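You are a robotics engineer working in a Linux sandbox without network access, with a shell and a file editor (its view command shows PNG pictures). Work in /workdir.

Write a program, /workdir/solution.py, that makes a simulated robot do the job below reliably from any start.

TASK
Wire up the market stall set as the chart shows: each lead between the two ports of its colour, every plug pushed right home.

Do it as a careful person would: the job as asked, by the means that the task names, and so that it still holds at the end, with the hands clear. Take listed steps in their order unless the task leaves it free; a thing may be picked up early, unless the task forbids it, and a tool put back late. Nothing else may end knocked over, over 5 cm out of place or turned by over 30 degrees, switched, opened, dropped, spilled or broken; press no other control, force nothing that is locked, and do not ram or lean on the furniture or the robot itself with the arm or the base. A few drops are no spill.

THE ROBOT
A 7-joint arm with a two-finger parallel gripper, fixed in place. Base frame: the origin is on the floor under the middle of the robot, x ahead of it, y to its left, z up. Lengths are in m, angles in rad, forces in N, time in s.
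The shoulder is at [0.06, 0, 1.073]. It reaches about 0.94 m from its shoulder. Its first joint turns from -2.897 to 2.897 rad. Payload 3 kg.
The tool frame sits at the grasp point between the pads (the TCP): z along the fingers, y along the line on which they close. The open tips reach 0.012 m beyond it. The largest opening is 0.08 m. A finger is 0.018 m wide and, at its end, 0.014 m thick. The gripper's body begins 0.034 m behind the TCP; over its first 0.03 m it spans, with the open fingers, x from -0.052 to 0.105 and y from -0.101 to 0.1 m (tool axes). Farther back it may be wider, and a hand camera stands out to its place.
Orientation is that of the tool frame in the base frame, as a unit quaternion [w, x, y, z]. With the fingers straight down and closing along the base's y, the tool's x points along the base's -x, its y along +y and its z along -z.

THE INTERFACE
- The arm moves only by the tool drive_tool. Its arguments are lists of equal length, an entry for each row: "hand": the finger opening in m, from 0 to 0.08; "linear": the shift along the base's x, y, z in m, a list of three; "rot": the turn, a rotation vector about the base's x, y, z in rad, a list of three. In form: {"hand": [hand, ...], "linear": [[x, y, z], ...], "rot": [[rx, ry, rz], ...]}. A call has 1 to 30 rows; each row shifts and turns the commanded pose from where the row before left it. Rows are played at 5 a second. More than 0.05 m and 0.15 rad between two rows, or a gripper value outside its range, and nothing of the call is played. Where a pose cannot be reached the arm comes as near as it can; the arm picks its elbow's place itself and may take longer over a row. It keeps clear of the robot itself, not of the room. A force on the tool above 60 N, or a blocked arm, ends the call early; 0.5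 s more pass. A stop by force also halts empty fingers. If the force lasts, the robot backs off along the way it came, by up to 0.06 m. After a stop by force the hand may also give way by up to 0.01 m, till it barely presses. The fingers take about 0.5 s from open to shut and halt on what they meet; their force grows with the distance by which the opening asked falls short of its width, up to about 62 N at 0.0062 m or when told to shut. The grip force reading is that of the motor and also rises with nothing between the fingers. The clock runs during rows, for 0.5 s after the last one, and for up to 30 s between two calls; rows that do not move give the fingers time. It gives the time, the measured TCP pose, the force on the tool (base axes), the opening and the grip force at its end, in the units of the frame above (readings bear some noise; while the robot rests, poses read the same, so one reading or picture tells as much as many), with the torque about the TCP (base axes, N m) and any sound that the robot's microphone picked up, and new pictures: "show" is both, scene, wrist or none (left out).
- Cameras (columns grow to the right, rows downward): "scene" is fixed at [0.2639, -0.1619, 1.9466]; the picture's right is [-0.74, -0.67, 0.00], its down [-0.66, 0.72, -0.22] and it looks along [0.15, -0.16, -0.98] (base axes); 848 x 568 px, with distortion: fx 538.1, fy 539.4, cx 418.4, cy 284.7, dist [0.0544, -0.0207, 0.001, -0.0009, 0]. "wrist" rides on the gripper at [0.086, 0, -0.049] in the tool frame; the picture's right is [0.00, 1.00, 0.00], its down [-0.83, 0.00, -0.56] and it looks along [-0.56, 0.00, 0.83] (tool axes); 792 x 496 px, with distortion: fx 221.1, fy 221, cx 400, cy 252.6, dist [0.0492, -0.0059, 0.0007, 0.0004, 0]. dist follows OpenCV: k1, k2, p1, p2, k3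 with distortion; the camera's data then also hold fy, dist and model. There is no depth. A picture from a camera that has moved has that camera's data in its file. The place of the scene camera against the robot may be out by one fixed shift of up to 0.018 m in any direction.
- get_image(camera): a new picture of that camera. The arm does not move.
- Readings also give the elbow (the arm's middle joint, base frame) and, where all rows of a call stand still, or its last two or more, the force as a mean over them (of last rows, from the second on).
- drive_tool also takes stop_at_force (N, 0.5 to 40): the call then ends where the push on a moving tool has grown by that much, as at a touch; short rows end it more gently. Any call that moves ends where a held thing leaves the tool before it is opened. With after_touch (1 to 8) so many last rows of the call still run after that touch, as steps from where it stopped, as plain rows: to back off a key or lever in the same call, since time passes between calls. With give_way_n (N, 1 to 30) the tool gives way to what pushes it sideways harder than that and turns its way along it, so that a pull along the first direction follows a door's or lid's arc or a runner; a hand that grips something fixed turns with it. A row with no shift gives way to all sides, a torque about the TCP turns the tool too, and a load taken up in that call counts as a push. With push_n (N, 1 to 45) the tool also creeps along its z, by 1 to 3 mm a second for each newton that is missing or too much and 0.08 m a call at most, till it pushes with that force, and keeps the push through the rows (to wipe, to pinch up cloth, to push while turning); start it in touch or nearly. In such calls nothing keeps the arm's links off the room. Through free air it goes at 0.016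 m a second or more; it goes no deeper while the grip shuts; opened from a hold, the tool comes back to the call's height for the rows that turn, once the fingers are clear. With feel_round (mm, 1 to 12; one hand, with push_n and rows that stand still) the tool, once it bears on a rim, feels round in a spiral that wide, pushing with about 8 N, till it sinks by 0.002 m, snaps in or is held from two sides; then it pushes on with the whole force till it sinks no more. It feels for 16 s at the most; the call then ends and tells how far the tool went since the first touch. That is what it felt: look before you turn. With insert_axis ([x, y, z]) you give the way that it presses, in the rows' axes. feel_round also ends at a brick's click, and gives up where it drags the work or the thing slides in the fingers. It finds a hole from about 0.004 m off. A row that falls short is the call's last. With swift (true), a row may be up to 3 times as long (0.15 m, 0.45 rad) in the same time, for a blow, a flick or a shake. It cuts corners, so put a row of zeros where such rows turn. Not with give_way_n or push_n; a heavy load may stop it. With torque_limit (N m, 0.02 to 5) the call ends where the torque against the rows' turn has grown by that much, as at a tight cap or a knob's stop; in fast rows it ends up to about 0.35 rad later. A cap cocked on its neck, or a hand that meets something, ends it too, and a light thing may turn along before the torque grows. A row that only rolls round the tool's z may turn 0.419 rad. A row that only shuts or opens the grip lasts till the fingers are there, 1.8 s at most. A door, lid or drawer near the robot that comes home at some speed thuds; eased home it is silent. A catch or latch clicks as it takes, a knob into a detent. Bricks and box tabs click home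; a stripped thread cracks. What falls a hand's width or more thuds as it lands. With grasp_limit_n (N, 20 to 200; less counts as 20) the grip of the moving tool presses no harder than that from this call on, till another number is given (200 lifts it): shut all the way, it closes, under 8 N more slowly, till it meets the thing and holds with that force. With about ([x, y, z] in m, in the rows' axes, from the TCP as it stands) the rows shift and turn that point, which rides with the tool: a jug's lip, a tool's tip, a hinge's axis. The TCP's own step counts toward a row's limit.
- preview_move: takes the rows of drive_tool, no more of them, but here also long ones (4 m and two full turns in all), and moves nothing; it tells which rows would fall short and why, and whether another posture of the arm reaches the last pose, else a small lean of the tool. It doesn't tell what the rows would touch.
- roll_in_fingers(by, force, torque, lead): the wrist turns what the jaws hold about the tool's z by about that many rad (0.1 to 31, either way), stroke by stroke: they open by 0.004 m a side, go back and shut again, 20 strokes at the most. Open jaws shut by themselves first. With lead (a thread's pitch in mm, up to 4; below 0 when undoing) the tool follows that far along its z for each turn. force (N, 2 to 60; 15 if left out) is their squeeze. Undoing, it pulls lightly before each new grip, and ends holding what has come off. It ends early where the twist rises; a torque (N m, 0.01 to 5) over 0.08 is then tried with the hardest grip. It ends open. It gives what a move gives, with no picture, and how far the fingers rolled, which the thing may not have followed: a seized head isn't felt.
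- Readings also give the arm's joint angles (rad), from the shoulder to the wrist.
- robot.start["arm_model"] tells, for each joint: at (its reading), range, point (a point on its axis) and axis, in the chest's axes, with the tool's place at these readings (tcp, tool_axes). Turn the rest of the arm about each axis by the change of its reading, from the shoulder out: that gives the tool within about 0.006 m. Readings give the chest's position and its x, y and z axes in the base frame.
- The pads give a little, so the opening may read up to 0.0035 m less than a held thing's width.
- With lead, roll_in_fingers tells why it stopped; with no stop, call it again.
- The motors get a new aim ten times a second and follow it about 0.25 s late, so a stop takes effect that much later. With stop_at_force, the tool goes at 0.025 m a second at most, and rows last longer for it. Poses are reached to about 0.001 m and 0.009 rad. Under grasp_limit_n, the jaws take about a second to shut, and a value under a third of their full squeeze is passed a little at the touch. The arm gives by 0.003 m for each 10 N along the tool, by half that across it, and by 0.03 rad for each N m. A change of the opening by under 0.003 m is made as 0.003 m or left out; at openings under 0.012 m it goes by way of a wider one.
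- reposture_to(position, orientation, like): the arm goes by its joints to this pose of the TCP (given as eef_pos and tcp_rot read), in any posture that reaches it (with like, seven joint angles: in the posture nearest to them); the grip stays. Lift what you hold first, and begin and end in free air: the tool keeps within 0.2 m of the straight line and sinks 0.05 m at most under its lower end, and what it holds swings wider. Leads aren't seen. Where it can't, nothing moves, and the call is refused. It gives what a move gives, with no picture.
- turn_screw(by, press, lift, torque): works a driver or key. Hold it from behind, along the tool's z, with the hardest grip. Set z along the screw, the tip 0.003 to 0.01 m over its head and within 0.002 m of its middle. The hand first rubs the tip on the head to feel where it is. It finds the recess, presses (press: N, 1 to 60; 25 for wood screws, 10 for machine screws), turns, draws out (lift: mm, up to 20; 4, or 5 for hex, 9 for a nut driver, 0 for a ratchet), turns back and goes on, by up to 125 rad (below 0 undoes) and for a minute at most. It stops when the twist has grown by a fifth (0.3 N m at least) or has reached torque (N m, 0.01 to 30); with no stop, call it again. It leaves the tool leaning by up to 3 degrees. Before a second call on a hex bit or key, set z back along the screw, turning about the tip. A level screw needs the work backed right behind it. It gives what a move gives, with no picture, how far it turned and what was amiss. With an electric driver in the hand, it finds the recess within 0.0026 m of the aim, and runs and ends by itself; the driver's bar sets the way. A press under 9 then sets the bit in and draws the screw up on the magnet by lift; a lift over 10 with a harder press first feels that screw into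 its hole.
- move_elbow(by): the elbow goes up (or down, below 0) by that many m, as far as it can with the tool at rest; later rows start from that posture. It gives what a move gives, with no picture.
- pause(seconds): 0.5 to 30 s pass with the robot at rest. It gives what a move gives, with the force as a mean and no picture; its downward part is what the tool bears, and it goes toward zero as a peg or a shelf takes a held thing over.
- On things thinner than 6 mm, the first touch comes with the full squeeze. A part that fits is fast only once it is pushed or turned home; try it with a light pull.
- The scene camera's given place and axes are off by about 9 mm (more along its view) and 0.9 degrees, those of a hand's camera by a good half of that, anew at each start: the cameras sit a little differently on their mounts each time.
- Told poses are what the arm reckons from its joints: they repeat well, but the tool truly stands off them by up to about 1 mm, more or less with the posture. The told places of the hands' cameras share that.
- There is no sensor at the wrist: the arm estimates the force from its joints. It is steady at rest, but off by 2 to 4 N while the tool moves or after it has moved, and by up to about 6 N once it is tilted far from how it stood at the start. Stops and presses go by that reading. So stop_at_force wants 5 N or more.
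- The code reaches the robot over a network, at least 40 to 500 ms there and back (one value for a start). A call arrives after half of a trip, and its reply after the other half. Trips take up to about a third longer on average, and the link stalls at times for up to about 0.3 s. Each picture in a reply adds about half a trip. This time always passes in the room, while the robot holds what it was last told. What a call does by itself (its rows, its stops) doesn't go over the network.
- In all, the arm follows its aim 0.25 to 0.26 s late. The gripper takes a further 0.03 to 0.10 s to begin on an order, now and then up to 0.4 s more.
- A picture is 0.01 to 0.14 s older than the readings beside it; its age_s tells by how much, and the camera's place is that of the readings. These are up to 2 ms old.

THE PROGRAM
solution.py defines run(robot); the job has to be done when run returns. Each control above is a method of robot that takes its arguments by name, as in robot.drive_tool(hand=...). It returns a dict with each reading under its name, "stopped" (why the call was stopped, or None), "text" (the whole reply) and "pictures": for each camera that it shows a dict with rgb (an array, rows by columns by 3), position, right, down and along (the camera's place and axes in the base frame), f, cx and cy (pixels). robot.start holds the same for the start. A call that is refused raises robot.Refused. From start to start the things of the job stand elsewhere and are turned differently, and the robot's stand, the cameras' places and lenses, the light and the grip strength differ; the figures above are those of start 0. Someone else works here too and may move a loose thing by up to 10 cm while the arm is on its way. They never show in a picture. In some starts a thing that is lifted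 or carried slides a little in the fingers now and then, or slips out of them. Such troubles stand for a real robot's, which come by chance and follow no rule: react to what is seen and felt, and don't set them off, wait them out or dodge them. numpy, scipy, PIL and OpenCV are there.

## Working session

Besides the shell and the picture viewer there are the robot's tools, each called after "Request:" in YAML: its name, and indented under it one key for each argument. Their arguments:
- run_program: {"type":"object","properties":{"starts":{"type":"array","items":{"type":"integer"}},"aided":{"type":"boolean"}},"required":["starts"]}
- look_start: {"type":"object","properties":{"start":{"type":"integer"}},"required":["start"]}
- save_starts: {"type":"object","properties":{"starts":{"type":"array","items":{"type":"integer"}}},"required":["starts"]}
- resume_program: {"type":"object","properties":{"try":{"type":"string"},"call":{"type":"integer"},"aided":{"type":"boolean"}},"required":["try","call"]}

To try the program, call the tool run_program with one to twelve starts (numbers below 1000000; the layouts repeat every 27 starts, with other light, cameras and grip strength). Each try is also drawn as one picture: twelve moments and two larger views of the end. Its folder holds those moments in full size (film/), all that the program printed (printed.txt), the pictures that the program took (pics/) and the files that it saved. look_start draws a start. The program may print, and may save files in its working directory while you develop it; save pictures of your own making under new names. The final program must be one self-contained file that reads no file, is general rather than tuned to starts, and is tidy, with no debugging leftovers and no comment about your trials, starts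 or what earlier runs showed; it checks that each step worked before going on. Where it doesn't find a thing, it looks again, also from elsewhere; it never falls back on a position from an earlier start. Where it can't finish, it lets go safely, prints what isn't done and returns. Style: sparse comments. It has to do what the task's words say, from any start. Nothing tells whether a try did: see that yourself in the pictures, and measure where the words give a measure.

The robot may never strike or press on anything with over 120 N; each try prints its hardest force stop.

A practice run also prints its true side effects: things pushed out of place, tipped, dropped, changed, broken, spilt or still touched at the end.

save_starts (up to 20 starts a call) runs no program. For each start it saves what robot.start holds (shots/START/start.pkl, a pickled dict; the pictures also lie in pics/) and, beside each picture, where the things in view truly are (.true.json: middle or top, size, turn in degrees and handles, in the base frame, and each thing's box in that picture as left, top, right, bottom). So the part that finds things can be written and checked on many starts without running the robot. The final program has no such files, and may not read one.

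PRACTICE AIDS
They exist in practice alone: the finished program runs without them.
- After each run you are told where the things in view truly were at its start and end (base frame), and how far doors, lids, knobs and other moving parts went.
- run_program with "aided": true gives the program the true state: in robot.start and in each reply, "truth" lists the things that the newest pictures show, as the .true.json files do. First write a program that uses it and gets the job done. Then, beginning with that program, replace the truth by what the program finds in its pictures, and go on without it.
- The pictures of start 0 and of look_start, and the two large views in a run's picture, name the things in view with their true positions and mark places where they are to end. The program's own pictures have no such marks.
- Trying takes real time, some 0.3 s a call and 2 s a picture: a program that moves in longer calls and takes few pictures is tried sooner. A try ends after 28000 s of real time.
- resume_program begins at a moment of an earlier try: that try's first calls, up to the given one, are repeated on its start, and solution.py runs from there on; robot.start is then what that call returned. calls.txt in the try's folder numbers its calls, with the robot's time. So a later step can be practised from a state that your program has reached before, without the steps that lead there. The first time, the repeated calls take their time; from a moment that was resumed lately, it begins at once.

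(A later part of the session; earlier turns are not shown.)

Request:
run_program:
  starts: [5002,5021]
  aided: true

```text
start 5002: the program ran to its end; ended at 908 s after 303 calls; force stops 0; side effects: none; picture: runs/067_start5002/film.png
truly, at the start (base frame, m): orange lead middle [0.673, 0.229, 0.734]; orange plug middle [0.805, 0.24, 0.738], turned -105.0 degrees; orange plug middle [0.772, 0.159, 0.738], turned -101.0 degrees; blue lead middle [0.638, 0.147, 0.735]; blue plug middle [0.756, 0.099, 0.735], turned -132.0 degrees; blue plug middle [0.697, 0.037, 0.736], turned -131.0 degrees; green lead middle [0.595, 0.077, 0.733]; green plug middle [0.678, -0.017, 0.735], turned -159.0 degrees; green plug middle [0.598, -0.048, 0.735], turned -159.0 degrees; yellow lead middle [0.421, -0.128, 0.733]; yellow plug middle [0.539, -0.173, 0.738], turned -131.0 degrees; yellow plug middle [0.484, -0.239, 0.738], turned -134.0 degrees; red lead middle [0.402, -0.15, 0.734]; red plug middle [0.512, -0.206, 0.736], turned -134.0 degrees; red plug middle [0.453, -0.268, 0.736], turned -137.0 degrees
truly, at the end (base frame, m): orange lead middle [0.785, 0.163, 0.749]; orange plug middle [0.909, 0.178, 0.77], turned -120.0 degrees; orange plug middle [0.875, 0.06, 0.77], turned -125.0 degrees; blue lead middle [0.729, 0.048, 0.752]; blue plug middle [0.839, 0.012, 0.77], turned -125.0 degrees; blue plug middle [0.773, -0.083, 0.77], turned -125.0 degrees; green lead middle [0.595, -0.142, 0.751]; green plug middle [0.738, -0.132, 0.771], turned -125.0 degrees; green plug middle [0.635, -0.279, 0.77], turned -125.0 degrees; yellow lead middle [0.552, -0.212, 0.748]; yellow plug middle [0.705, -0.182, 0.77], turned -125.0 degrees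; yellow plug middle [0.577, -0.366, 0.77], turned -125.0 degrees; red lead middle [0.447, -0.412, 0.75]; red plug middle [0.541, -0.415, 0.771], turned -124.0 degrees; red plug middle [0.552, -0.514, 0.77], turned -136.0 degrees; battery pack middle [0.601, -0.625, 0.814], turned -137.0 degrees

start 5021: the program ran to its end; ended at 728 s after 253 calls; force stops 3, the hardest at 60 N; side effects: none; picture: runs/067_start5021/film.png
truly, at the start (base frame, m): orange lead middle [0.1, 0.594, 0.74]; orange plug middle [0.126, 0.719, 0.745], turned -31.0 degrees; orange plug middle [0.199, 0.674, 0.745], turned -31.0 degrees; blue lead middle [0.248, 0.447, 0.74]; blue plug middle [0.279, 0.569, 0.743], turned -33.0 degrees; blue plug middle [0.349, 0.52, 0.743], turned -39.0 degrees; green lead middle [0.361, 0.416, 0.74]; green plug middle [0.42, 0.529, 0.743], turned -48.0 degrees; green plug middle [0.475, 0.463, 0.743], turned -48.0 degrees; yellow lead middle [0.448, 0.294, 0.74]; yellow plug middle [0.542, 0.379, 0.745], turned -68.0 degrees; yellow plug middle [0.575, 0.3, 0.745], turned -68.0 degrees; red lead middle [0.566, 0.164, 0.74]; red plug middle [0.676, 0.225, 0.744], turned -81.0 degrees; red plug middle [0.69, 0.14, 0.744], turned -81.0 degrees
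truly, at the end (base frame, m): orange lead middle [0.174, 0.649, 0.756]; orange plug middle [0.209, 0.773, 0.777], turned -42.0 degrees; orange plug middle [0.303, 0.692, 0.778], turned -46.0 degrees; blue lead middle [0.301, 0.524, 0.757]; blue plug middle [0.343, 0.647, 0.778], turned -46.0 degrees; blue plug middle [0.423, 0.564, 0.777], turned -46.0 degrees; green lead middle [0.442, 0.384, 0.754]; green plug middle [0.464, 0.521, 0.777], turned -46.0 degrees; green plug middle [0.586, 0.389, 0.777], turned -48.0 degrees; yellow lead middle [0.506, 0.322, 0.755]; yellow plug middle [0.507, 0.479, 0.778], turned -46.0 degrees; yellow plug middle [0.661, 0.315, 0.778], turned -47.0 degrees; red lead middle [0.678, 0.168, 0.757]; red plug middle [0.701, 0.27, 0.777], turned -46.0 degrees; red plug middle [0.802, 0.242, 0.778], turned -47.0 degrees; battery pack middle [0.913, 0.29, 0.821], turned -47.0 degrees
```

```bash
cd /workdir && grep -n -i -B8 -A6 "force on\|too high\|above 60\|force limit\| force" runs/067_start5021/printed.txt | cut -c1-260 | head -150
```

```text
(no output)
```

```bash
cd /workdir && cat src/75_fitter.py
```

```text
# ---------------------------------------------------------------- plugging

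# plug: how the plug will lie in the fingers, for a grip from which it can go into its port
Grip = namedtuple("Grip", "place axes opening width plug")


def cable_between(left, right):
    """Roughly how a lead lies between its left and its right plug."""
    share = np.linspace(0, 1, 50)[:, None]
    weights = np.hstack([(1 - share) ** 3, 3 * share * (1 - share) ** 2, 3 * share ** 2 * (1 - share), share ** 3])
    for pull in np.arange(0.05, 0.3, 0.01):
        points = weights @ [left.at(0), left.at(-pull) + 0.02 * left.axes[:, 1],
                            right.at(-pull) - 0.02 * right.axes[:, 1], right.at(0)]
        if np.linalg.norm(np.diff(points, axis=0), axis=1).sum() > LEAD_LENGTH:
            break
    return points


class Nook:
    """A lying plug and what is round it, as a steep and a close view show them."""

    def __init__(self, scout, plug, views):
        self.arm, self.stall = scout.arm, scout.stall
        self.others = [other for other in scout.lying if other is not plug]
        seen = fit_plug(plug, views, LYING)
        dbg("  plug", np.round(self.stall.local(seen.place) * 1e3 - [0, 0, plug.kind.height * 500], 1), np.round(np.degrees(wrap(seen.angles - [self.stall.yaw, 0, 0])), 1), round(seen.match, 2))  #DBG
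        # Shade under a plug makes it seem to dip a little.
        rise = seen.place[2] - self.stall.level - plug.kind.height / 2
        pitch = seen.angles[1] * (rise > 0.0014 and not -0.035 < seen.angles[1] < 0.08)
        height = self.stall.level + (plug.kind.height + BODY * abs(pitch)) / 2
        self.plug = Plug(plug.colour, np.r_[seen.place[:2], height], [seen.yaw, pitch, 0])
        self.trace = trace_cable(views[0], self.plug, self.stall.level)
        own = [seen.corners(0.0012), seen.tail(0.0025)]
        own += [point + CORNERS * [0.008, CABLE + 0.003, CABLE + 0.002] @ frame(yaw).T for point, yaw in self.trace]
        self.layers = {view: lead_layers(view, plug.colour, own) for view in views}

    def clutter(self, points):
        """Which points hold a piece of a lead. Low down one lead may hide another; higher up the colours must agree."""
        values = []
        for view, layers in self.layers.items():
            uv = view.project(points)
            shown = view.shows(uv)[:, None]
            column, row = np.int32(np.round(uv) * shown).T
            values.append(np.where(shown, layers[row, column], -1))
        held = np.all(values, 0) & (np.max(values, 0) > 0)
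        return np.where(points[:, 2] < self.stall.level + 0.015, held[:, -1], held[:, :-1].any(1))

    def squared(self, skew, hold):
        """The plug once fingers that close at this angle to it have turned it their way and squeezed it ahead."""
        plug, pivot = self.plug, hold.along + 0.005 + 0.01 * abs(skew)
        middle = plug.at(pivot) + turn(skew * UP) @ (plug.at(BODY / 2 + 0.01 * abs(skew)) - plug.at(pivot))
        return Plug(plug.colour, middle, plug.angles + [skew, 0, 0])

    def grips(self, hold):
        """The grips that can plug it in, then those that can only move it."""
        def grip(point, yaw, tilt, lift, width):
            yaw += np.pi * (abs(wrap(yaw - bearing(point - self.arm.shoulder))) > 1.9)
            place = np.r_[point[:2], self.stall.level + lift + finger_drop(tilt)]
            return Grip(place, tool_axes(yaw, tilt), max(width + SPARE_OPENING, 0.013), width, None)

        plug, width, over_cable = self.plug, self.plug.kind.width, CABLE + 0.001
        holds = [hold._replace(roll=0.0)]
        if hold.along > 0 and plug.kind.height > 2.5 * CABLE:
            holds.append(Hold(hold.tilt, hold.along + 0.001, over_cable))
        astray = wrap(self.stall.yaw - plug.yaw)
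        for skew, way in itertools.product(np.copysign(1, astray) * np.array([0, 0.25, 0.5, -0.3, 0.7]), holds):
            if abs(astray - skew) < 1.7:
                held = self.squared(skew, way)
                yield Grip(*hold_pose(held, way), width + SPARE_OPENING + 0.021 * abs(skew), width, held)
        for tilt in (0.1, 0.5):
            for lift, along in itertools.product((0.002, over_cable), (0.012, 0.022, 0.003)):
                yield grip(plug.at(along), plug.yaw, tilt, lift, width)
            for point, yaw in self.trace[2::3]:
                yield grip(point, yaw, tilt - 0.05, 0.0004, CABLE)

    def room_for(self, place, axes, opening=0.024):
        hand = np.r_[HAND, finger_points(opening)]
        return min(self.stall.hand_room(place + np.outer([0, 0.02, 0.04], UP), axes, hand), self.arm.reach_left(place, axes))

    def in_jaws(self, place, axes, opening):
        """How much of the leads lies under or between the open fingers, or under the hand."""
        half = opening / 2 + 0.013
        jaws = place + lattice(np.linspace(-0.009, 0.009, 7), np.arange(-half, half, 0.002),
                               np.linspace(-0.004, 0.012, 7)) @ axes.T
        clears_cable = jaws[:, 2].min() > self.stall.level + CABLE
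        jaws = jaws[jaws[:, 2] > self.stall.level + 0.0015] + clears_cable * CABLE / 2 * UP
        hand = place + np.r_[HAND, finger_points(opening)] @ axes.T
        hanging = lattice(np.arange(-0.02, 0.012, 0.003), np.arange(0.01 - half, half - 0.01, 0.002),
                          np.arange(0.016, 0.045, 0.003))
        hanging = np.r_[place[:2], self.stall.level] + hanging @ frame(bearing(np.cross(axes[:, 1], UP))).T
        return self.clutter(np.r_[jaws, hanging]).sum() + 100 * sum(other.gap(hand) < 0.002 for other in self.others)

    def choose_grip(self, hold, misses):
        """The first grip with room for the hand and nothing else in the jaws, or the least hampered."""
        rated = [(max(self.in_jaws(*grip[:3]), 4), order, grip) for order, grip in enumerate(self.grips(hold))
                 if self.room_for(*grip[:3]) > 0.003]
        dbg("  grips", *["%s%d" % ("D" + "k" * int((g.opening - g.width - 0.005) / 0.005) if g.plug else "c" if g.width == CABLE else "b", c) for c, _, g in (rated[:1] + sorted(rated)[misses ** 2 % len(rated):][:1] if rated else [])], "trace", len(self.trace))  #DBG
        return sorted(rated)[misses ** 2 % len(rated)][2] if rated else None

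    def way_out(self, grip):
        """How far to draw the plug back so that nothing lies over it ahead of the fingers."""
        plug = self.plug
        held = (grip.place - plug.place) @ plug.axes[:, 0]
        tip = BODY / 2 + plug.kind.nose
        above = lattice(np.arange(held, tip + 0.003, 0.002), np.arange(-0.014, 0.015, 0.004), np.arange(0.003, 0.04, 0.002))
        found = above[self.clutter(plug.place + above @ plug.axes.T)]
        return min(tip - np.percentile(found[:, 0], 10) + 0.012, 0.09) if len(found) > 3 else 0.0

    def laid_at(self, grip, spot):
        """The tool's pose with the plug laid down on a spot, turned to face the devices."""
        azimuth = bearing(spot - self.arm.shoulder)
        twist = wrap(bearing(np.cross(grip.axes[:, 1], UP)) - azimuth)
        turned = frame(np.clip(twist + wrap(self.stall.yaw - (grip.plug or self.plug).yaw), -1.9, 1.9) - twist)
        return np.r_[(spot + turned @ (grip.place - self.plug.place))[:2], grip.place[2] + 0.0015], turned @ grip.axes

    def free_spot(self, grip, port):
        """A bare place near by and near the port, where the plug can be taken up again."""
        stall, plug = self.stall, self.plug
        drawn = grip.place - self.way_out(grip) * heading(plug.yaw)
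        round_it = lattice(np.arange(-0.04, 0.03, 0.003), np.arange(-0.033, 0.034, 0.003), (0.002, 0.008, 0.016, 0.024))
        fingers = lattice(*[np.arange(-0.015, 0.016, 0.003)] * 2, np.arange(-0.006, 0.025, 0.004))
        sprung = stall.yaw + np.clip(0.7 * wrap(plug.yaw - stall.yaw), -0.9, 0.9)
        fast_ends = [mate.at(-BODY) for mate in stall.ports if mate.colour == plug.colour and mate.filled]
        spots = []
        for ahead, left in lattice(np.arange(-0.25, -0.06, 0.025), np.arange(-0.1, 0.101, 0.025)):
            spot = stall.at(ahead, stall.local(plug.place)[1] + left, plug.kind.height / 2)
            laid = self.laid_at(grip, spot)
            again = [hold_pose(Plug(plug.colour, spot, [yaw, 0, 0]), TABLE_HOLDS[0]) for yaw in (stall.yaw, sprung)]
            way = np.linalg.norm(spot - plug.place)
            if way < 0.02 or self.room_for(*laid) < 0.008:
                continue
            trouble = (sum(self.room_for(*pose) < 0.012 for pose in again)
                       + sum(other.gap(again[0][0] + HAND @ again[0][1].T) < 0.004 for other in self.others)
                       + self.clutter(np.r_[spot[:2], stall.level] + round_it @ stall.axes.T).sum() / 50
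                       + self.clutter(drawn + 0.025 * heading(bearing(laid[0] - drawn)) + fingers).sum() / 80
                       + 10 * max(0.42 - np.linalg.norm((spot - self.arm.shoulder)[:2]), 0)
                       + 100 * sum(max(np.linalg.norm(spot - end) - 0.72 * LEAD_LENGTH, 0) for end in fast_ends))
            spots.append((trouble + way + 1.5 * np.linalg.norm((spot - port.at(-0.12))[:2]), len(spots), laid))
        return min(spots)[2] if spots else (drawn + 0.0015 * UP, grip.axes)


class Fitter(Scout):
    def __init__(self, arm, stall):
        super().__init__(arm, stall)
        self.ends, self.misses = {}, Counter()

    def loose(self, colour):
        return sorted((plug for plug in self.lying if plug.colour == colour), key=lambda p: -self.stall.local(p.place)[1])

    def next_lead(self, colours):
        """The first lead of the order in which the fewest plugs and cables have another lead across them."""
        def harm(ends, plugs):
            if len(ends) < 2:
                return 0.0
            cable = cable_between(*ends)
            gaps = [np.linalg.norm((cable - plug.at(0.005))[:, :2], axis=1).min() for plug in plugs]
            return np.exp(-np.square(gaps) / 0.035 ** 2).sum()

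        def seated(colour):
            return [Plug(colour, p.at(-BODY / 2), [p.yaw, 0, 0]) for p in self.stall.ports if p.colour == colour]

        cost = {(a, b): harm(seated(a), self.loose(b)) + 0.8 * harm(self.loose(b), self.loose(a))
                + 1.5 * ((b, a) in self.overlaps) for a, b in itertools.permutations(colours, 2)}
        orders = itertools.permutations(colours)
        return min(orders, key=lambda order: sum(map(cost.get, itertools.combinations(order, 2))))[0]

    def find_plugs(self, colour):
        def all_found():
            return len(self.loose(colour)) >= len(self.stall.free(colour))

        self.sweep(lambda: self.loose(colour))
        if known := self.loose(colour):
            self.look_down(np.mean([plug.place for plug in known], 0) - 0.045 * self.stall.axes[:, 1] * (len(known) == 1))
        self.sweep(all_found)
        self.sweep(all_found, (0.45, 0.17, -0.17, -0.42), -0.1)
        return self.loose(colour)

    def moves(self, plugs, ports):
        """Plugs with their ports, left to left. First comes an open port near by, unless the way crosses the other plug."""
        def left(thing):
            return self.stall.local(thing.place)[1]

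        if len(plugs) < 2:
            return [(plugs[0], min(ports, key=lambda port: abs(left(port) - left(plugs[0]))))]
        inward = [left(plugs[0]) - left(ports[0]), left(ports[1]) - left(plugs[1])]
        cost = [np.linalg.norm(plug.place - port.place) + 10 * max(way - 0.02, 0) - 0.3 * has_room(self.arm, port, 0.001)
                for plug, port, way in zip(plugs, ports, inward)]
        return [(plugs[i], ports[i]) for i in np.argsort(cost)]

    def pick(self, grip, onward):
        """Takes hold, provided that the arm can go on from there through the onward poses."""
        arm = self.arm
        # Coming with a little more lean than the grip needs lets the arm turn its wrist over in good time.
        above = (grip.place + 0.02 * UP, grip.axes @ turn([0, -0.08 * bool(grip.plug), 0]))
        rest = [grip[:2], *onward]
        if not arm.can_follow(self.route(*above) + rest):
            self.unwind(grip.place)
            if not arm.can_follow(self.route(*above) + rest):
                return False
        if arm.follow(self.route(*above), hand=grip.opening, step=0.025):
            free = arm.force[2]
            arm.go(grip.place + (arm.aim - arm.place) * [1, 1, 0.5], grip.axes, step=0.005, stop_at_force=12)
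            if arm.place[2] - grip.place[2] < 0.004:
                if arm.force[2] - free > 5:
                    arm.go(arm.place + 0.0005 * UP)
                arm.shut(PLUG_SQUEEZE)
                if max(grip.width - 0.0035, EMPTY) < arm.width < max(grip.width + 0.005, grip.opening - 0.006):
                    return True
        self.let_go()
        return False

    def let_go(self):
        arm = self.arm
        across, along = arm.aim_axes.T[1:]
        arm.go(hand=min(max(arm.width, CABLE) + 0.009, 0.08), rest=2)
        arm.carried = arm.carried[:0]
        arm.go(arm.aim + 0.03 * (UP - across * across[2]) - 0.02 * along, step=0.02)

    def lay_down(self, place, axes):
        """If a cable goes taut on the way, the plug is put down short of the place."""
        arm = self.arm
        if arm.width > EMPTY:
            if not arm.follow(self.route(place + 0.02 * UP, axes), step=0.02, stop_at_force=TAUT):
                place = np.r_[(arm.place + 0.02 * heading(bearing(arm.force)))[:2], place[2]]
            arm.go(place, step=0.005, stop_at_force=8)
        self.let_go()

    def mouth_of(self, port, patches):
        """The port as one view shows it, which shares the errors of the arm's present posture."""
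        shifts, weights = [], []
        mates = self.stall.on(*(SCREWED_DOWN if port.device in SCREWED_DOWN else [port.device]))
        for patch, mate in itertools.product(patches, mates):
            eye, rays = mate.local(patch["view"].place), patch["view"].rays(patch["quad"]) @ mate.axes
            shift = (eye - rays * eye[0] / rays[:, :1]).mean(0)
            most = 0.003 if port.device in SCREWED_DOWN else 0.0015
            if np.linalg.norm(shift) < most and abs(mate.local(patch["pose"][:3])[0]) < 4 * most:
                shifts.append(shift)
                weights.append(1 / (0.04 ** 2 + eye[1] ** 2) ** 2)
        dbg("  sight", [np.round(s[1:] * 1e3, 2).tolist() for s in shifts], [np.round(port.local(p["pose"][:3]) * 1e3, 1).tolist() for p in patches if np.linalg.norm(p["pose"][:3] - port.place) < 0.04])  #DBG
        return port.moved(port.at(*np.average(shifts, 0, weights))) if shifts else None

    def carry_to(self, port, held, hold):
        """Brings the held plug in sight of its port, with its cable hanging off to one side, and finds the mouth."""
        arm, kind = self.arm, KINDS[port.colour]
        axes = tool_axes(port.yaw, hold.tilt)
        loop = np.mean([p.place for p in self.lying + self.stall.ports if p.colour == port.colour and p is not port], 0)
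        patches = []
        for left in np.copysign(1, port.local(loop)[1]) * np.array([0.04, -0.04, 0.085, -0.085]):
            place = port.at(-BODY / 2 - kind.nose - 0.025, left, 0.036) - axes @ held
            while arm.clearance(place, axes) < 0.012 or arm.reach_left(place, axes) < 0.008:
                place = place - 0.01 * port.axes[:, 0]
            arrived = arm.follow(self.route(place, axes), step=0.02, look=True, stop_at_force=TAUT)
            if not arrived or arm.width < kind.width - 0.003 or arm.is_snagged(port.colour):
                return None
            seen = find_patches(arm.view)
            patches += seen
            if mouth := self.mouth_of(port, seen):
                return mouth
            if port.device not in SCREWED_DOWN and self.place_loose(port, patches, 2):
                return port
        return port if port.device in SCREWED_DOWN else None

    def slip_of(self, colour, held, hold):
        """How far the held plug seems to have slid in the fingers, in tool axes; small amounts are not to be trusted."""
        arm = self.arm
        axes = arm.axes @ tool_axes(0.0, hold.tilt).T
        expected = arm.place + arm.axes @ held
        seen = max((fit_plug(Plug(colour, expected + rise * UP, [bearing(axes[:, 0]), 0, 0]), [arm.picture()], HELD)
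                    for rise in (0, 0.004, -0.004)), key=lambda fit: fit.match)
        rise = seen.place[2] - expected[2]
        dbg("  held", np.round((seen.place - expected) @ axes * 1e3, 2), np.round(np.degrees(seen.angles[1:]), 1), round(seen.match, 2))  #DBG
        return rise * UP @ arm.axes * (abs(rise) > 0.0016 and seen.match > (0.55 if abs(rise) < 0.0028 else 0.75))

    def insert(self, held, port, hold):
        """Carries the held plug to its port and pushes it in; False if it is still in the hand or lost."""
        arm = self.arm
        mouth = self.carry_to(port, held, hold)
        if not mouth:
            return False
        ahead = tool_axes(0.0, hold.tilt)[0]
        tip = held + self.slip_of(port.colour, held, hold) + (BODY / 2 + KINDS[port.colour].nose) * ahead
        socket = Socket(arm, mouth, tip, hold)
        if not socket.enter():
            return False
        port.home = port.snapped = socket.push_home(FIRM_PUSH)
        if not (port.home or socket.holds()):
            socket.leave()
            return False
        arm.go(arm.place)
        self.let_go()
        port.filled, port.roll = True, hold.roll
        if not port.home:
            self.check(port)
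        return True

    def drive_in(self, port, socket, most):
        socket.advance(socket.usual_push)
        if self.arm.snapped or not port.snapped:
            port.snapped = socket.push_home(most)
        else:
            socket.settle(rocking=True)
        port.pressed = socket.peak > 8
        self.arm.go(self.arm.place)

    def press(self, port, plug, hold, most):
        """Takes a plug that stands out of its port and presses it in."""
        arm = self.arm
        place, axes = hold_pose(plug, hold)
        above = place + 0.025 * frame(port.yaw, 0, hold.roll)[:, 2] - 0.004 * port.axes[:, 0]
        if min(arm.clearance(place, axes), arm.clearance(above, axes)) > -0.001:
            if self.travel(above, axes, hand=plug.kind.width + 0.01, look=True):
                arm.go(place + (arm.aim - arm.place), axes, step=0.005, stop_at_force=10)
                arm.shut(PLUG_SQUEEZE)
            if abs(arm.width - plug.kind.width) < 0.003:
                self.drive_in(port, Socket(arm, port, (plug.tip - arm.place) @ arm.axes, hold), most)
                port.roll = hold.roll
            self.let_go()

    def behind(self, port, plug, enough):
        """The hand's lean and pose with its fingertips at the plug's back, and how far it has room to go on."""
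        def room(tilt, roll):
            axes = tool_axes(port.yaw, tilt, roll)
            place = plug.at(0) - axes @ (FINGERTIP * [1, 0, 1])
            rise = max(self.stall.level + 0.003 - place[2] - (HAND @ axes[2]).min(), 0)
            place = place + rise * UP
            for way in np.arange(-0.03, 0.024, 0.002):
                onward = place + way * port.axes[:, 0]
                if (rise > 0.004 or self.arm.reach_left(onward, axes) < 0.01
                        or self.stall.hand_room([onward], axes, supposed=port.moved(None)) < 0.002):
                    break
            return Hold(tilt, 0.0, roll=roll), place, axes, min(way - 0.002, enough)

        poses = (room(tilt, roll) for roll in (*ROLLS, 0.66, -0.66) for tilt in (0.66, 0.55, 0.78, 0.42))
        return max(poses, key=lambda pose: pose[3])

    def tap(self, port, place, room):
        """A device that slides off under a steady push is too slow to get away from a light tap."""
        arm, inward = self.arm, port.axes[:, 0]
        arm.go(place - 0.03 * inward, step=0.008)
        arm.sounds = ""
        for way in np.minimum([0.05, 0.057, 0.064], 0.037 + 1.35 * room):
            dbg("  TAP")  #DBG
            done = arm.play(np.round([[*(share * way * inward), 0, 0, 0, arm.hand] for share in (1, -1, 0)], 4), swift=True)
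            port.pressed, port.snapped = port.snapped, port.snapped or arm.snapped
            if port.snapped or not done:
                break

    def prod(self, port, plug, gap, most):
        """Pushes on a plug's back with a fingertip on each side of its cable; False if there is no room for that."""
        arm, inward = self.arm, port.axes[:, 0]
        slides_off = port.device in self.stall.slippery
        hold, place, axes, room = self.behind(port, plug, 0.02 if slides_off else gap + 0.005)
        if room < (0.011 if slides_off else gap):
            return False
        dbg("  PROD %.2f %.2f %.0f" % (hold.tilt, hold.roll, room * 1e3))  #DBG
        if (self.travel(place - 0.008 * inward - 0.03 * axes[:, 2], axes, hand=0.022, look=True)
                and arm.go(place - 0.005 * inward, step=0.005, stop_at_force=10)):
            arm.go(hand=2 * CABLE, rest=2)
            if slides_off:
                self.tap(port, place, room)
            else:
                self.drive_in(port, Socket(arm, port, (plug.tip - place) @ axes, hold), most)
        self.let_go()
        return True

    def check(self, port):
        """Looks closely at a port, and presses home a plug that stands out of it."""
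        for most in (FIRM_PUSH, FIRM_PUSH, 1.3 * FIRM_PUSH, None):
            plug, gap = self.seated(port, [self.look_at_seat(port, left) for left in (0.06, -0.06)])
            if plug is None:
                return port.vacate()
            port.filled, port.home = True, gap < port.allowed_gap and (port.snapped or not most)
            if port.home or not most:
                return None
            if not self.make_room(port, 0.0):
                port.filled = False
                hold, room = best_hold(self.arm, port, PRESS_HOLDS)
                awkward = room < 0 or port.device in self.stall.slippery and gap > SEAT_GAP
                if not (awkward and self.prod(port, plug, gap, most)):
                    self.press(port, plug, hold, most)
                port.filled = True

    def make_room(self, port, margin):
        return port.colour in self.ends and not has_room(self.arm, port, margin) and self.ends[port.colour].make_room()

    def look_closely(self, plug, insist):
        stall = self.stall
        if np.linalg.norm(plug.place - self.steep_view.place) > 0.24:
            self.steep_view = self.look_from(plug.place + stall.axes @ [-0.015, -0.045, 0.11], stall.yaw, 0.05)
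        yaw = stall.yaw + np.clip(wrap(plug.yaw - stall.yaw), -1.4, 1.4)
        close_view = self.look_from(plug.at(0) + (CARRY_HEIGHT - 0.005) * UP, yaw, 0.5, hand=0.04)
        if insist or fit_plug(plug, [close_view], LYING).match > 0.25:
            return Nook(self, plug, [self.steep_view, close_view])
        return None

    def fit_one(self, plugs, ports, failures):
        """One go at one plug of a lead."""
        for plug, port in self.moves(plugs, ports)[::-1 if failures // 3 % 2 else 1]:
            dbg("  port", self.stall.ports.index(port))  #DBG
            if failures < 2 and self.make_room(port, 0.001 if port.device == "drawer" else 0.003):
                return
            nook = self.look_closely(plug, insist=failures % 2)
            if nook is None:
                return
            hold = best_hold(self.arm, port, TABLE_HOLDS)[0]
            if grip := nook.choose_grip(hold, self.misses[port]):
                self.handle(plug, port, nook, hold, grip)
                return

    def handle(self, plug, port, nook, hold, grip):
        """Takes a plug into its port, or else to where it can be taken better."""
        arm = self.arm
        before_port = hold_pose(Plug(port.colour, port.at(-0.035), [port.yaw, 0, 0]), hold)
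        onward = before_port if grip.plug else nook.free_spot(grip, port)
        draw = -nook.way_out(grip) * heading(nook.plug.yaw)
        self.misses[port] += 1
        if not self.pick(grip, [(grip.place + draw + rise * UP, grip.axes) for rise in (0.002, 0.06)] + [onward]):
            return
        taken = grip.plug or nook.plug
        held = (taken.place - arm.place) @ arm.axes * [1, 0, 1]
        arm.carried = (np.r_[taken.corners(), [taken.tip]] - arm.place) @ arm.axes
        if draw.any(): dbg("  DRAW%.0f" % (np.linalg.norm(draw) * 1e3))  #DBG
        if draw.any() and not arm.go(arm.aim + draw + 0.002 * UP, step=0.008, stop_at_force=TAUT) and arm.held_back:
            arm.go(arm.aim + 0.015 * heading(nook.plug.yaw), step=0.005)
            self.let_go()
            return
        self.misses[port], lifted_from = 0, (arm.aim, arm.aim_axes)
        if grip.plug and abs(arm.width + PAD_GIVE - grip.width) < 0.001:
            if self.insert(held, port, hold):
                self.lying.remove(plug)
                return
            dbg("  FAIL")  #DBG
        if grip.plug:
            onward = lifted_from if arm.is_snagged(plug.colour) else nook.free_spot(grip, port)
        place, axes = onward
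        dbg("  SHIFT" + ("c" if grip.width == CABLE else "b"), np.round(self.stall.local(place)[:2] * 1e3))  #DBG
        self.lay_down(place, axes)
        plug.place = place + axes @ grip.axes.T @ (plug.place - grip.place)
        if grip.plug and port.device not in SCREWED_DOWN:
            self.look_at_port(port)

    def fit_lead(self, colour):
        failures = 0
        while failures < 8 and (ports := self.stall.free(colour)):
            dbg("==", colour, failures, "t=%.0f" % self.arm.reply["time"])  #DBG
            plugs = self.find_plugs(colour)
            if not plugs:
                return
            self.fit_one(plugs, ports, failures)
            failures = failures + 1 if self.stall.free(colour) == ports else 0

    def inspect(self, ports):
        stall = self.stall
        ports = sorted(ports, key=lambda port: -stall.local(port.place)[1] * stall.local(self.arm.aim)[1])
        views = [self.look_at_seat(port, 0.0) for port in ports[:-1:2] + ports[-1:]]
        for port in ports:
            nearest = sorted(views, key=lambda view: np.linalg.norm(view.place - port.place))[:2]
            if self.seated(port, nearest)[1] > port.allowed_gap or not port.home:
                self.check(port)
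```

```bash
cd /workdir && grep -n "TAP\|PROD\|blocked\|stop" runs/067_start5021/printed.txt | cut -c1-260 | head -60; echo; cat src/70_socket.py
```

```text
# ---------------------------------------------------------------- pushing in

class Socket:
    """Works a held plug into a port. Depths are those of the plug's tip behind the port's face."""

    def __init__(self, arm, mouth, held_tip, hold):
        self.arm, self.mouth, self.held_tip, self.hold = arm, mouth, held_tip, hold
        self.nose, self.width = KINDS[mouth.colour].nose, arm.width
        self.slides = mouth.device not in SCREWED_DOWN
        self.usual_push = GENTLE_PUSH if self.slides else FIRM_PUSH
        self.trim, self.rest_force = np.zeros(3), np.clip(arm.force, -3, 3)
        self.depth, self.peak = self.tip[0], 0.0
        self.deepest = self.room_ahead()
        arm.sounds = ""

    def room_ahead(self):
        """The depth up to which the hand keeps off the devices and within reach."""
        for depth in np.arange(0.0035, self.nose + 0.0155, 0.0005):
            place, axes = self.pose(min(depth, self.nose))
            if min(self.arm.stall.hand_room([place], axes), self.arm.reach_left(*self.pose(depth))) < 0.0005:
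                break
        return depth - 0.0005

    def pose(self, depth, yaw=0.0, pitch=0.0):
        axes = tool_axes(self.mouth.yaw + yaw, self.hold.tilt - pitch, self.hold.roll)
        return self.mouth.at(*(self.trim + [depth, 0, 0])) - axes @ self.held_tip, axes

    @property
    def tip(self):
        return self.mouth.local(self.arm.place + self.arm.axes @ self.held_tip)

    @property
    def load(self):
        """The hand's force on the port: inward, left and up."""
        return (self.rest_force - self.arm.force) @ self.mouth.axes

    @property
    def past_home(self):
        """Whether more of a push would only shove the device along."""
        if self.mouth.device in self.arm.stall.slippery:
            return self.tip[0] > self.nose - 0.003
        return self.tip[0] > self.nose + (0.0005 if self.slides and self.load[0] > 10 else 0.003)

    def move(self, depth, yaw=0.0, pitch=0.0, step=0.003, **options):
        self.depth = min(depth, self.deepest)
        done = self.arm.go(*self.pose(self.depth, yaw, pitch), step=step, swing=0.025, **options)
        self.peak = max(self.peak, self.load[0] * (self.tip[0] > 0.002))
        dbg("      d=%.1f" % (depth * 1e3), np.round(self.tip * 1e3, 1), *np.round(self.load, 1), self.arm.reply.get("heard") or "")  #DBG
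        return done and abs(self.arm.width - self.width) < 0.0015

    def give_way(self):
        self.trim[1:] -= 0.00012 * (self.load[1:] - np.clip(self.load[1:], -3, 3))

    def line_up(self):
        for depth in np.arange(-0.016, -0.14, -0.015):
            way = [self.pose(depth), self.pose(-0.016), self.pose(-0.008)]
            if self.arm.is_clear(way, 0.001):
                return self.arm.follow(way, step=0.01, swing=0.1, stop_at_force=TAUT)
        return False

    def advance(self, most):
        """Pushes on in small steps, up to the next snap; the farther in the tip is, the harder it may push."""
        snapped = self.arm.snapped
        while self.arm.snapped == snapped and self.depth < self.deepest and not self.past_home:
            spare = np.clip(8 + 5000 * self.tip[0], 8, most) - self.load[0]
            inside = self.tip[0] > 0.003
            if inside:
                self.give_way()
            step = np.clip(0.0003 * spare, 0.0012, 0.0026) if inside else 0.0017
            if spare < 0 or not self.move(max(self.depth, 0) + step):
                break

    def enter(self):
        """Eases the tip past the rim and on; where it meets the rim, it tries a little to each side."""
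        if not self.line_up():
            return False
        self.trim += 0.8 * np.clip([-0.008, 0, 0] - self.tip, -0.002, 0.002)
        centred, reached = self.trim, {}
        for offset in ((0, 0), (0, 0.002), (0, -0.002), (0.002, 0), (-0.002, 0), None):
            offset = offset or max(reached, key=reached.get)
            self.trim = centred + [0, *offset]
            if not self.move(-0.003):
                break
            self.trim += 0.7 * np.clip([-0.003, *offset] - self.tip, -0.001, 0.001)
            self.rest_force = np.clip(self.arm.force, -6, 6)
            self.advance(self.usual_push)
            reached[offset] = self.tip[0]
            if self.arm.snapped or self.tip[0] > min(0.001, np.median([*reached.values()])) + 0.002:
                return True
            self.move(-0.005)
        self.leave()
        return False

    def leave(self):
        self.move(-0.025, step=0.005)

    def rock(self, most, angle):
        for yaw, pitch in angle * np.array([(0, -1), (0, 0.85), (0.5, 0), (-0.5, 0), (0, 0)]):
            if self.arm.snapped or self.past_home or self.load[0] < 8:
                break
            self.give_way()
            self.move(self.depth + 0.0002 * np.clip(most - self.load[0], 0, 10), yaw, pitch)

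    def push_home(self, most):
        """Pushes till the plug snaps in, rocking it a little if it binds, and then on to its stop."""
        for push, angle in ((self.usual_push, 0.07), (1.4 * self.usual_push, 0.11), (most, 0.07)):
            if not self.arm.snapped:
                self.advance(min(push, most))
                self.rock(min(push, most), angle)
        if self.slides and self.past_home and not self.arm.snapped:
            self.arm.stall.slippery.add(self.mouth.device)
        if self.arm.snapped:
            self.settle(rocking=self.peak > 18)
        return self.arm.snapped

    def settle(self, rocking):
        self.advance(min(self.peak + 10, 1.3 * self.usual_push))
        for yaw, pitch in ((0, -0.07), (0.02, 0.03), (-0.02, 0), (0, 0)) * bool(rocking):
            self.move(self.depth, yaw, pitch)

    def holds(self):
        """Whether the socket keeps the plug from following the hand to either side."""
        depth, places = self.tip[0] - 0.001, []
        for side in (0.0015, -0.003, 0.0015):
            self.trim[1] += side
            self.move(depth)
            places.append(self.tip[1])
        return places[0] - places[1] < 0.0018
```

```bash
cd /workdir && wc runs/067_start5021/printed.txt; ls runs/067_start5021; head -30 runs/067_start5021/printed.txt | cut -c1-200; cat src/90_dbg.py; cat src/40_arm.py
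```

```text
0 0 0 runs/067_start5021/printed.txt
calls.txt
dbg.txt
film
film.png
log00.pkl
log01.pkl
log02.pkl
log03.pkl
log04.pkl
pics
printed.txt
solution.py
survey.pkl
LOG = []  #DBG
def dbg(*a):  #DBG
    print(*a, file=open("dbg.txt", "a"))  #DBG
def dbg_move(a, wp, options):  #DBG
    r = a.reply  #DBG
    dbg("   #%d t=%.1f" % (len(LOG) - 1, r["time"]), np.round(a.place, 4), "err", np.round((a.place - wp[-1][0]) * 1e3, 1), "F", a.force, "w", a.width, r["grip_force"], "P" if a.view else "", r["stopped"] or "", {k: v for k, v in r.items() if k not in LOG[0] and k not in ("mean force", "truth") and "joints allow" not in k and "stop" not in k} or "")  #DBG
def dbg_save():  #DBG
    import pickle  #DBG
    out = []  #DBG
    for r in LOG:  #DBG
        r = dict(r)  #DBG
        r["pictures"] = {c: dict(p, rgb=cv2.imencode(".png", p["rgb"])[1]) for c, p in (r.get("pictures") or {}).items()}  #DBG
        out.append(r)  #DBG
    for i in range(0, len(out), 50):  #DBG
        pickle.dump(out[i:i + 50], open("log%02d.pkl" % (i // 50), "wb"))  #DBG
STATE = {}  #DBG
def dbg_start(arm):  #DBG
    np.set_printoptions(suppress=True, linewidth=200)  #DBG
def dbg_end(arm):  #DBG
    import pickle  #DBG
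    if STATE:  #DBG
        st = STATE["stall"]  #DBG
        pickle.dump(dict(error=arm.lens.error, white=arm.lens.white, ports=[(p.colour, p.place, p.yaw) for p in st.ports]), open("survey.pkl", "wb"))  #DBG
        dbg("END", "".join(p.colour[0] if p.home else "?" if p.filled else "-" for p in st.ports), arm.reply["time"], len(LOG))  #DBG
    dbg_save()  #DBG
# ---------------------------------------------------------------- arm

def hand_points():
    """Points on the hand in the tool frame: its body's rounded edges, the box in front, camera and flange."""
    across = np.linspace(-0.101, 0.101, 68)
    half = np.interp(np.abs(across), [0.088, 0.097, 0.101], [0.02, 0.016, 0.01])
    ring = [0.05 * heading(angle) - depth * UP for angle in np.arange(12) * np.pi / 6 for depth in (0.12, 0.2)]
    return np.concatenate(
        [np.column_stack([side * share * half, across, np.full(68, z)])
         for side in (-1, 1) for share, z in ((0.75, -0.034), (1, -0.038), (1, -0.07), (1, -0.1))]
        + [lattice((-0.01, -0.003, 0.003, 0.01), (-0.101, 0.101), np.arange(-0.034, -0.1, -0.005)),
           lattice((-0.053, -0.04), (-0.016, 0, 0.016), (-0.047, -0.066, -0.085)),
           lattice((0.08, 0.088, 0.096), np.linspace(-0.018, 0.018, 5), (-0.051,)),
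           lattice((0.111,), np.linspace(-0.018, 0.018, 5), (-0.07,)), ring])


def finger_points(opening):
    across = opening / 2 + np.array([0, 0.007, 0.014])
    return lattice((-0.009, 0, 0.009), np.r_[across, -across], (0.012, 0.002))


def finger_drop(tilt):
    """How far the lowest corner of a finger lies below the TCP."""
    return 0.009 * abs(np.sin(tilt)) + 0.012 * np.cos(tilt)


HAND = hand_points()
HAND_BODY = ((-0.018, -0.1, -0.1), (0.018, 0.1, -0.034))


class Arm:
    def __init__(self, robot):
        self.robot = robot
        self.lens = Lens()
        self.sounds = ""
        self.stall, self.carried = None, np.zeros((0, 3))
        self.note(robot.start)
        self.aim, self.aim_axes = self.place, self.axes
        self.hand = min(0.08, self.width)
        model = robot.start["arm_model"]
        shoulder, elbow, wrist = (np.array(model["point"][i]) for i in (1, 3, 5))
        self.shoulder = shoulder + robot.start["chest position"]
        self.span = np.linalg.norm(elbow - shoulder) + np.linalg.norm(wrist - elbow)
        self.wrist_back = abs((wrist - model["tcp"]) @ model["axis"][6])
        self.wrist_out = np.linalg.norm(np.cross(wrist - model["tcp"], model["axis"][6]))
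        self.mid_roll = np.mean(model["range"][6])

    def note(self, reply):
        self.reply = reply
        self.place = np.array(reply["eef_pos"], float)
        w, x, y, z = reply["tcp_rot"]
        self.axes = Rotation.from_quat([x, y, z, w]).as_matrix()
        self.width = reply["gripper_width"]
        self.force = np.array(reply.get("mean force", reply["wrist_force"]), float)
        picture = (reply.get("pictures") or {}).get("wrist")
        self.view = View(picture, self.lens) if picture else None
        self.sounds += str(reply.get("heard") or "")
        LOG.append(reply)  #DBG

    @property
    def held_back(self):
        return "force" in str(self.reply.get("stopped"))

    @property
    def snapped(self):
        return self.sounds.rfind("snap") > self.sounds.rfind("pop")

    def reach_left(self, place, axes):
        x, y, z = (place - self.shoulder) @ axes
        return self.span - np.hypot(z - self.wrist_back, np.hypot(x, y) - self.wrist_out)

    def within_reach(self, place, axes):
        while self.reach_left(place, axes) < 0.015:
            place = place - 0.01 * heading(bearing(place - self.shoulder))
        return place

    def easy_tilt(self, place, tilt):
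        """Near the shoulder the wrist cannot lean the fingers far ahead."""
        return min(tilt, max(0.1, 2.2 * (np.linalg.norm((place - self.shoulder)[:2]) - 0.36)))

    def clearance(self, place, axes):
        points = np.r_[HAND, finger_points(max(self.hand, self.width)), finger_points(self.hand), self.carried]
        return self.stall.hand_room([place], axes, points) if self.stall else 1.0

    def poses_along(self, waypoints, step=0.012, swing=0.1, start=None):
        place, axes = start or (self.aim, self.aim_axes)
        for goal, goal_axes in waypoints:
            shift, spin = goal - place, spin_between(axes, goal_axes)
            count = int(max(np.linalg.norm(shift) / step, np.linalg.norm(spin) / swing)) + 1
            for share in np.arange(1, count + 1) / count:
                yield place + share * shift, turn(share * spin) @ axes
            place, axes = goal, goal_axes

    def is_clear(self, waypoints, margin):
        return all(self.clearance(*pose) >= margin for pose in self.poses_along(waypoints))

    def paced(self, waypoints, step, swing):
        """A pose for each row; they lie closer together where the hand is near a device."""
        last = (self.aim, self.aim_axes)
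        for pose in self.poses_along(waypoints, step, swing):
            near = min(self.clearance(*pose), self.clearance(*last) + 0.006) < 0.011
            yield from self.poses_along([pose], 0.005, 0.04, last) if near else [pose]
            last = pose

    def rows_through(self, poses):
        """The robot takes rows to four decimals, so they are rounded such that they still add up."""
        poses = [(self.aim, self.aim_axes), *poses]
        rows = [np.r_[b[0] - a[0], spin_between(a[1], b[1])] for a, b in zip(poses, poses[1:])]
        return np.diff(np.round(np.cumsum([np.zeros(6), *rows], 0), 4), axis=0).round(4)

    def can_follow(self, waypoints):
        rows = self.rows_through(self.poses_along(waypoints, 1.0, 2.0))
        try:
            text = self.robot.preview_move(hand=[self.hand] * len(rows), linear=rows[:, :3].tolist(),
                                           rot=rows[:, 3:].tolist())["text"]
        except self.robot.Refused:
            return False
        dbg("   preview", text[:200])  #DBG
        return "short" not in text

    def follow(self, waypoints, hand=None, step=0.04, swing=0.14, rest=0, look=False, **options):
        """Drives through the waypoints; False if the robot stopped or fell short."""
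        narrow = self.hand
        if hand is not None:
            self.hand = round(float(hand), 4)
        rows = np.r_[self.rows_through(self.paced(waypoints, step, swing)), np.zeros((max(rest, 2 * look), 6))]
        # The fingers open only once the hand is well on its way.
        rows = np.c_[rows, np.where(np.arange(len(rows)) < (len(rows) - 3) // 2, min(narrow, self.hand), self.hand)]
        if not self.play(rows, look, **options):
            return False
        dbg_move(self, waypoints, options)  #DBG
        # A stop leaves the robot's own aim unknown; at rest in free air it shows again.
        if look and np.linalg.norm(spin_between(self.aim_axes, self.axes)) > 0.009:
            self.aim_axes = self.axes
        if look and np.linalg.norm(self.aim - self.place) > 0.002:
            self.aim = self.place
        return True

    def play(self, rows, look=False, **options):
        """A row holds a shift, a turn and an opening."""
        while len(rows):
            part, rows = rows[:30], rows[30:]
            show = {"show": "wrist"} if look and not len(rows) else {}
            self.note(self.robot.drive_tool(hand=part[:, 6].tolist(), linear=part[:, :3].tolist(),
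                                            rot=part[:, 3:6].tolist(), **show, **options))
            if self.reply["stopped"] or "out of reach" in self.reply["text"]:
                dbg_move(self, [(self.place,)], options)  #DBG
                self.aim, self.aim_axes, self.view = self.place, self.axes, None
                return False
            for row in part:
                self.aim, self.aim_axes = self.aim + row[:3], turn(row[3:6]) @ self.aim_axes
        return True

    def go(self, place=None, axes=None, **options):
        return self.follow([(self.aim if place is None else place, self.aim_axes if axes is None else axes)], **options)

    def shut(self, squeeze):
        self.go(hand=0.0, rest=3, grasp_limit_n=squeeze)

    def look(self, place=None, axes=None, **options):
        self.go(place, axes, look=True, **options)
        return self.picture()

    def picture(self):
        if self.view is None:
            pictures = self.robot.get_image(camera="wrist")["pictures"]
            self.view = View(pictures["wrist"], self.lens)
            LOG.append(dict(self.reply, pictures=pictures))  #DBG
            dbg("   #%d P image" % (len(LOG) - 1))  #DBG
        return self.view

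    def is_snagged(self, held_colour):
        """Whether the picture shows another lead across the fingers."""
        view, along = self.picture(), np.linspace(-0.032, 0.006, 60)
        across = self.width / 2 + np.interp(along, [-0.032, -0.008, 0], [0.018, 0.008, 0.005])
        faces = np.concatenate([np.column_stack([np.full(60, 0.009), side * across, along]) for side in (-1, 1)])
        others = sum(layer for colour, layer in view.leads.items() if colour != held_colour)
        if sample(others, view.project(self.place + faces @ self.axes.T)).sum() > 4: dbg("  SNAG")  #DBG
        return sample(others, view.project(self.place + faces @ self.axes.T)).sum() > 4

    def ease(self):
        """Frees a cramped arm where it stands: the last joint turns off its stop and the elbow goes up."""
        roll = np.clip(self.mid_roll - self.reply["joint angles"][6], -1.0, 1.0)
        rolled = [(self.aim, self.aim_axes @ turn([0, 0, roll]))]
        if self.is_clear(rolled, 0.01):
            self.follow(rolled, stop_at_force=TUG)
        with contextlib.suppress(self.robot.Refused):
            self.note(self.robot.move_elbow(by=0.3))
            self.aim, self.aim_axes = self.place, self.axes
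        dbg("  EASE")  #DBG

    def unwind(self, place):
        """Goes by the joints to a place in free air, ending with the elbow up and the wrist straight."""
        azimuth = bearing(place - self.shoulder)
        x, y, z, w = Rotation.from_matrix(tool_axes(azimuth, 0.0)).as_quat()
        with contextlib.suppress(self.robot.Refused):
            self.note(self.robot.reposture_to(position=place.tolist(), orientation=[w, x, y, z],
                                              like=[azimuth, 0.0, 0.0, 2.1, 0.0, 1.0, 0.0]))
            dbg("   #%d unwound" % (len(LOG) - 1), self.reply["joint angles"])  #DBG
            self.aim, self.aim_axes = self.place, self.axes
```

```bash
cd /workdir && grep -n -B6 -A5 "force\|TAP\|PROD" runs/067_start5021/dbg.txt | cut -c1-260 | head -150
```

```text
17-loose orange 5 [-11.9 439.3  39.8] 4.283493361763582
18-loose red 4 [  54.4 -351.3   40.1] -2.3532190628157954
19-push b 6 -0.3 -103 3 14
20-   #15 t=79.2 [0.8325 0.1688 0.8047] err [-0.4  0.2 -0.6] F [-0.2  0.6 -0.3] w 0.03 0.0   
21-   #16 t=80.9 [0.8446 0.1788 0.8057] err [-0.4 -0.3  0.4] F [-1.3 -0.2  0.4] w 0.03 0.1   
22-   #17 t=83.5 [0.8506 0.178  0.806 ] err [-6.6 -4.1  0.9] F [-28.4  -9.4   7. ] w 0.0289 0.0   
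23:   #18 t=84.7 [0.8533 0.1767 0.806 ] err [0. 0. 0.] F [-3.   0.2  0.3] w 0.03 0.1  stopped in row 3: the force on the tool passed its limit at 60 N (the readings are from after the stop); the commanded pose is now the measured one 
24:   #19 t=86.9 [0.8565 0.1753 0.8064] err [0. 0. 0.] F [-1.9  0.   0.5] w 0.03 0.1  stopped in row 7: the force on the tool passed its limit at 60 N (the readings are from after the stop); the commanded pose is now the measured one 
25-   #20 t=88.9 [0.857  0.1758 0.8063] err [-3.6 -7.   1. ] F [-21.3 -14.6   4.2] w 0.0296 0.1   
26:   #21 t=90.4 [0.8576 0.1766 0.8059] err [0. 0. 0.] F [-5.8 -0.6  1.9] w 0.03 0.2  stopped in row 4: the force on the tool passed its limit at 60 N (the readings are from after the stop); the commanded pose is now the measured one 
27-   #22 t=92.2 [0.8579 0.1769 0.806 ] err [-2.7 -5.9  0.7] F [-21.2 -10.5   5.8] w 0.0292 0.0   
28-   #23 t=93.9 [0.8469 0.1666 0.8055] err [ 0.3 -0.4 -0.5] F [ 0.   0.6 -0.4] w 0.03 0.2   
29-   #24 t=98.4 [0.7838 0.1899 0.8379] err [ 1.3 -0.8  0.3] F [-0.42  0.11 -1.02] w 0.0799 0.1 P  
30-loose red 1 [  52.6 -355.8   40.9] -0.7041117012059654
31-   #25 t=102.7 [0.7213 0.1922 0.8385] err [ 1.  -0.3 -0. ] F [-1.02  0.14 -1.34] w 0.0799 0.0 P  
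```

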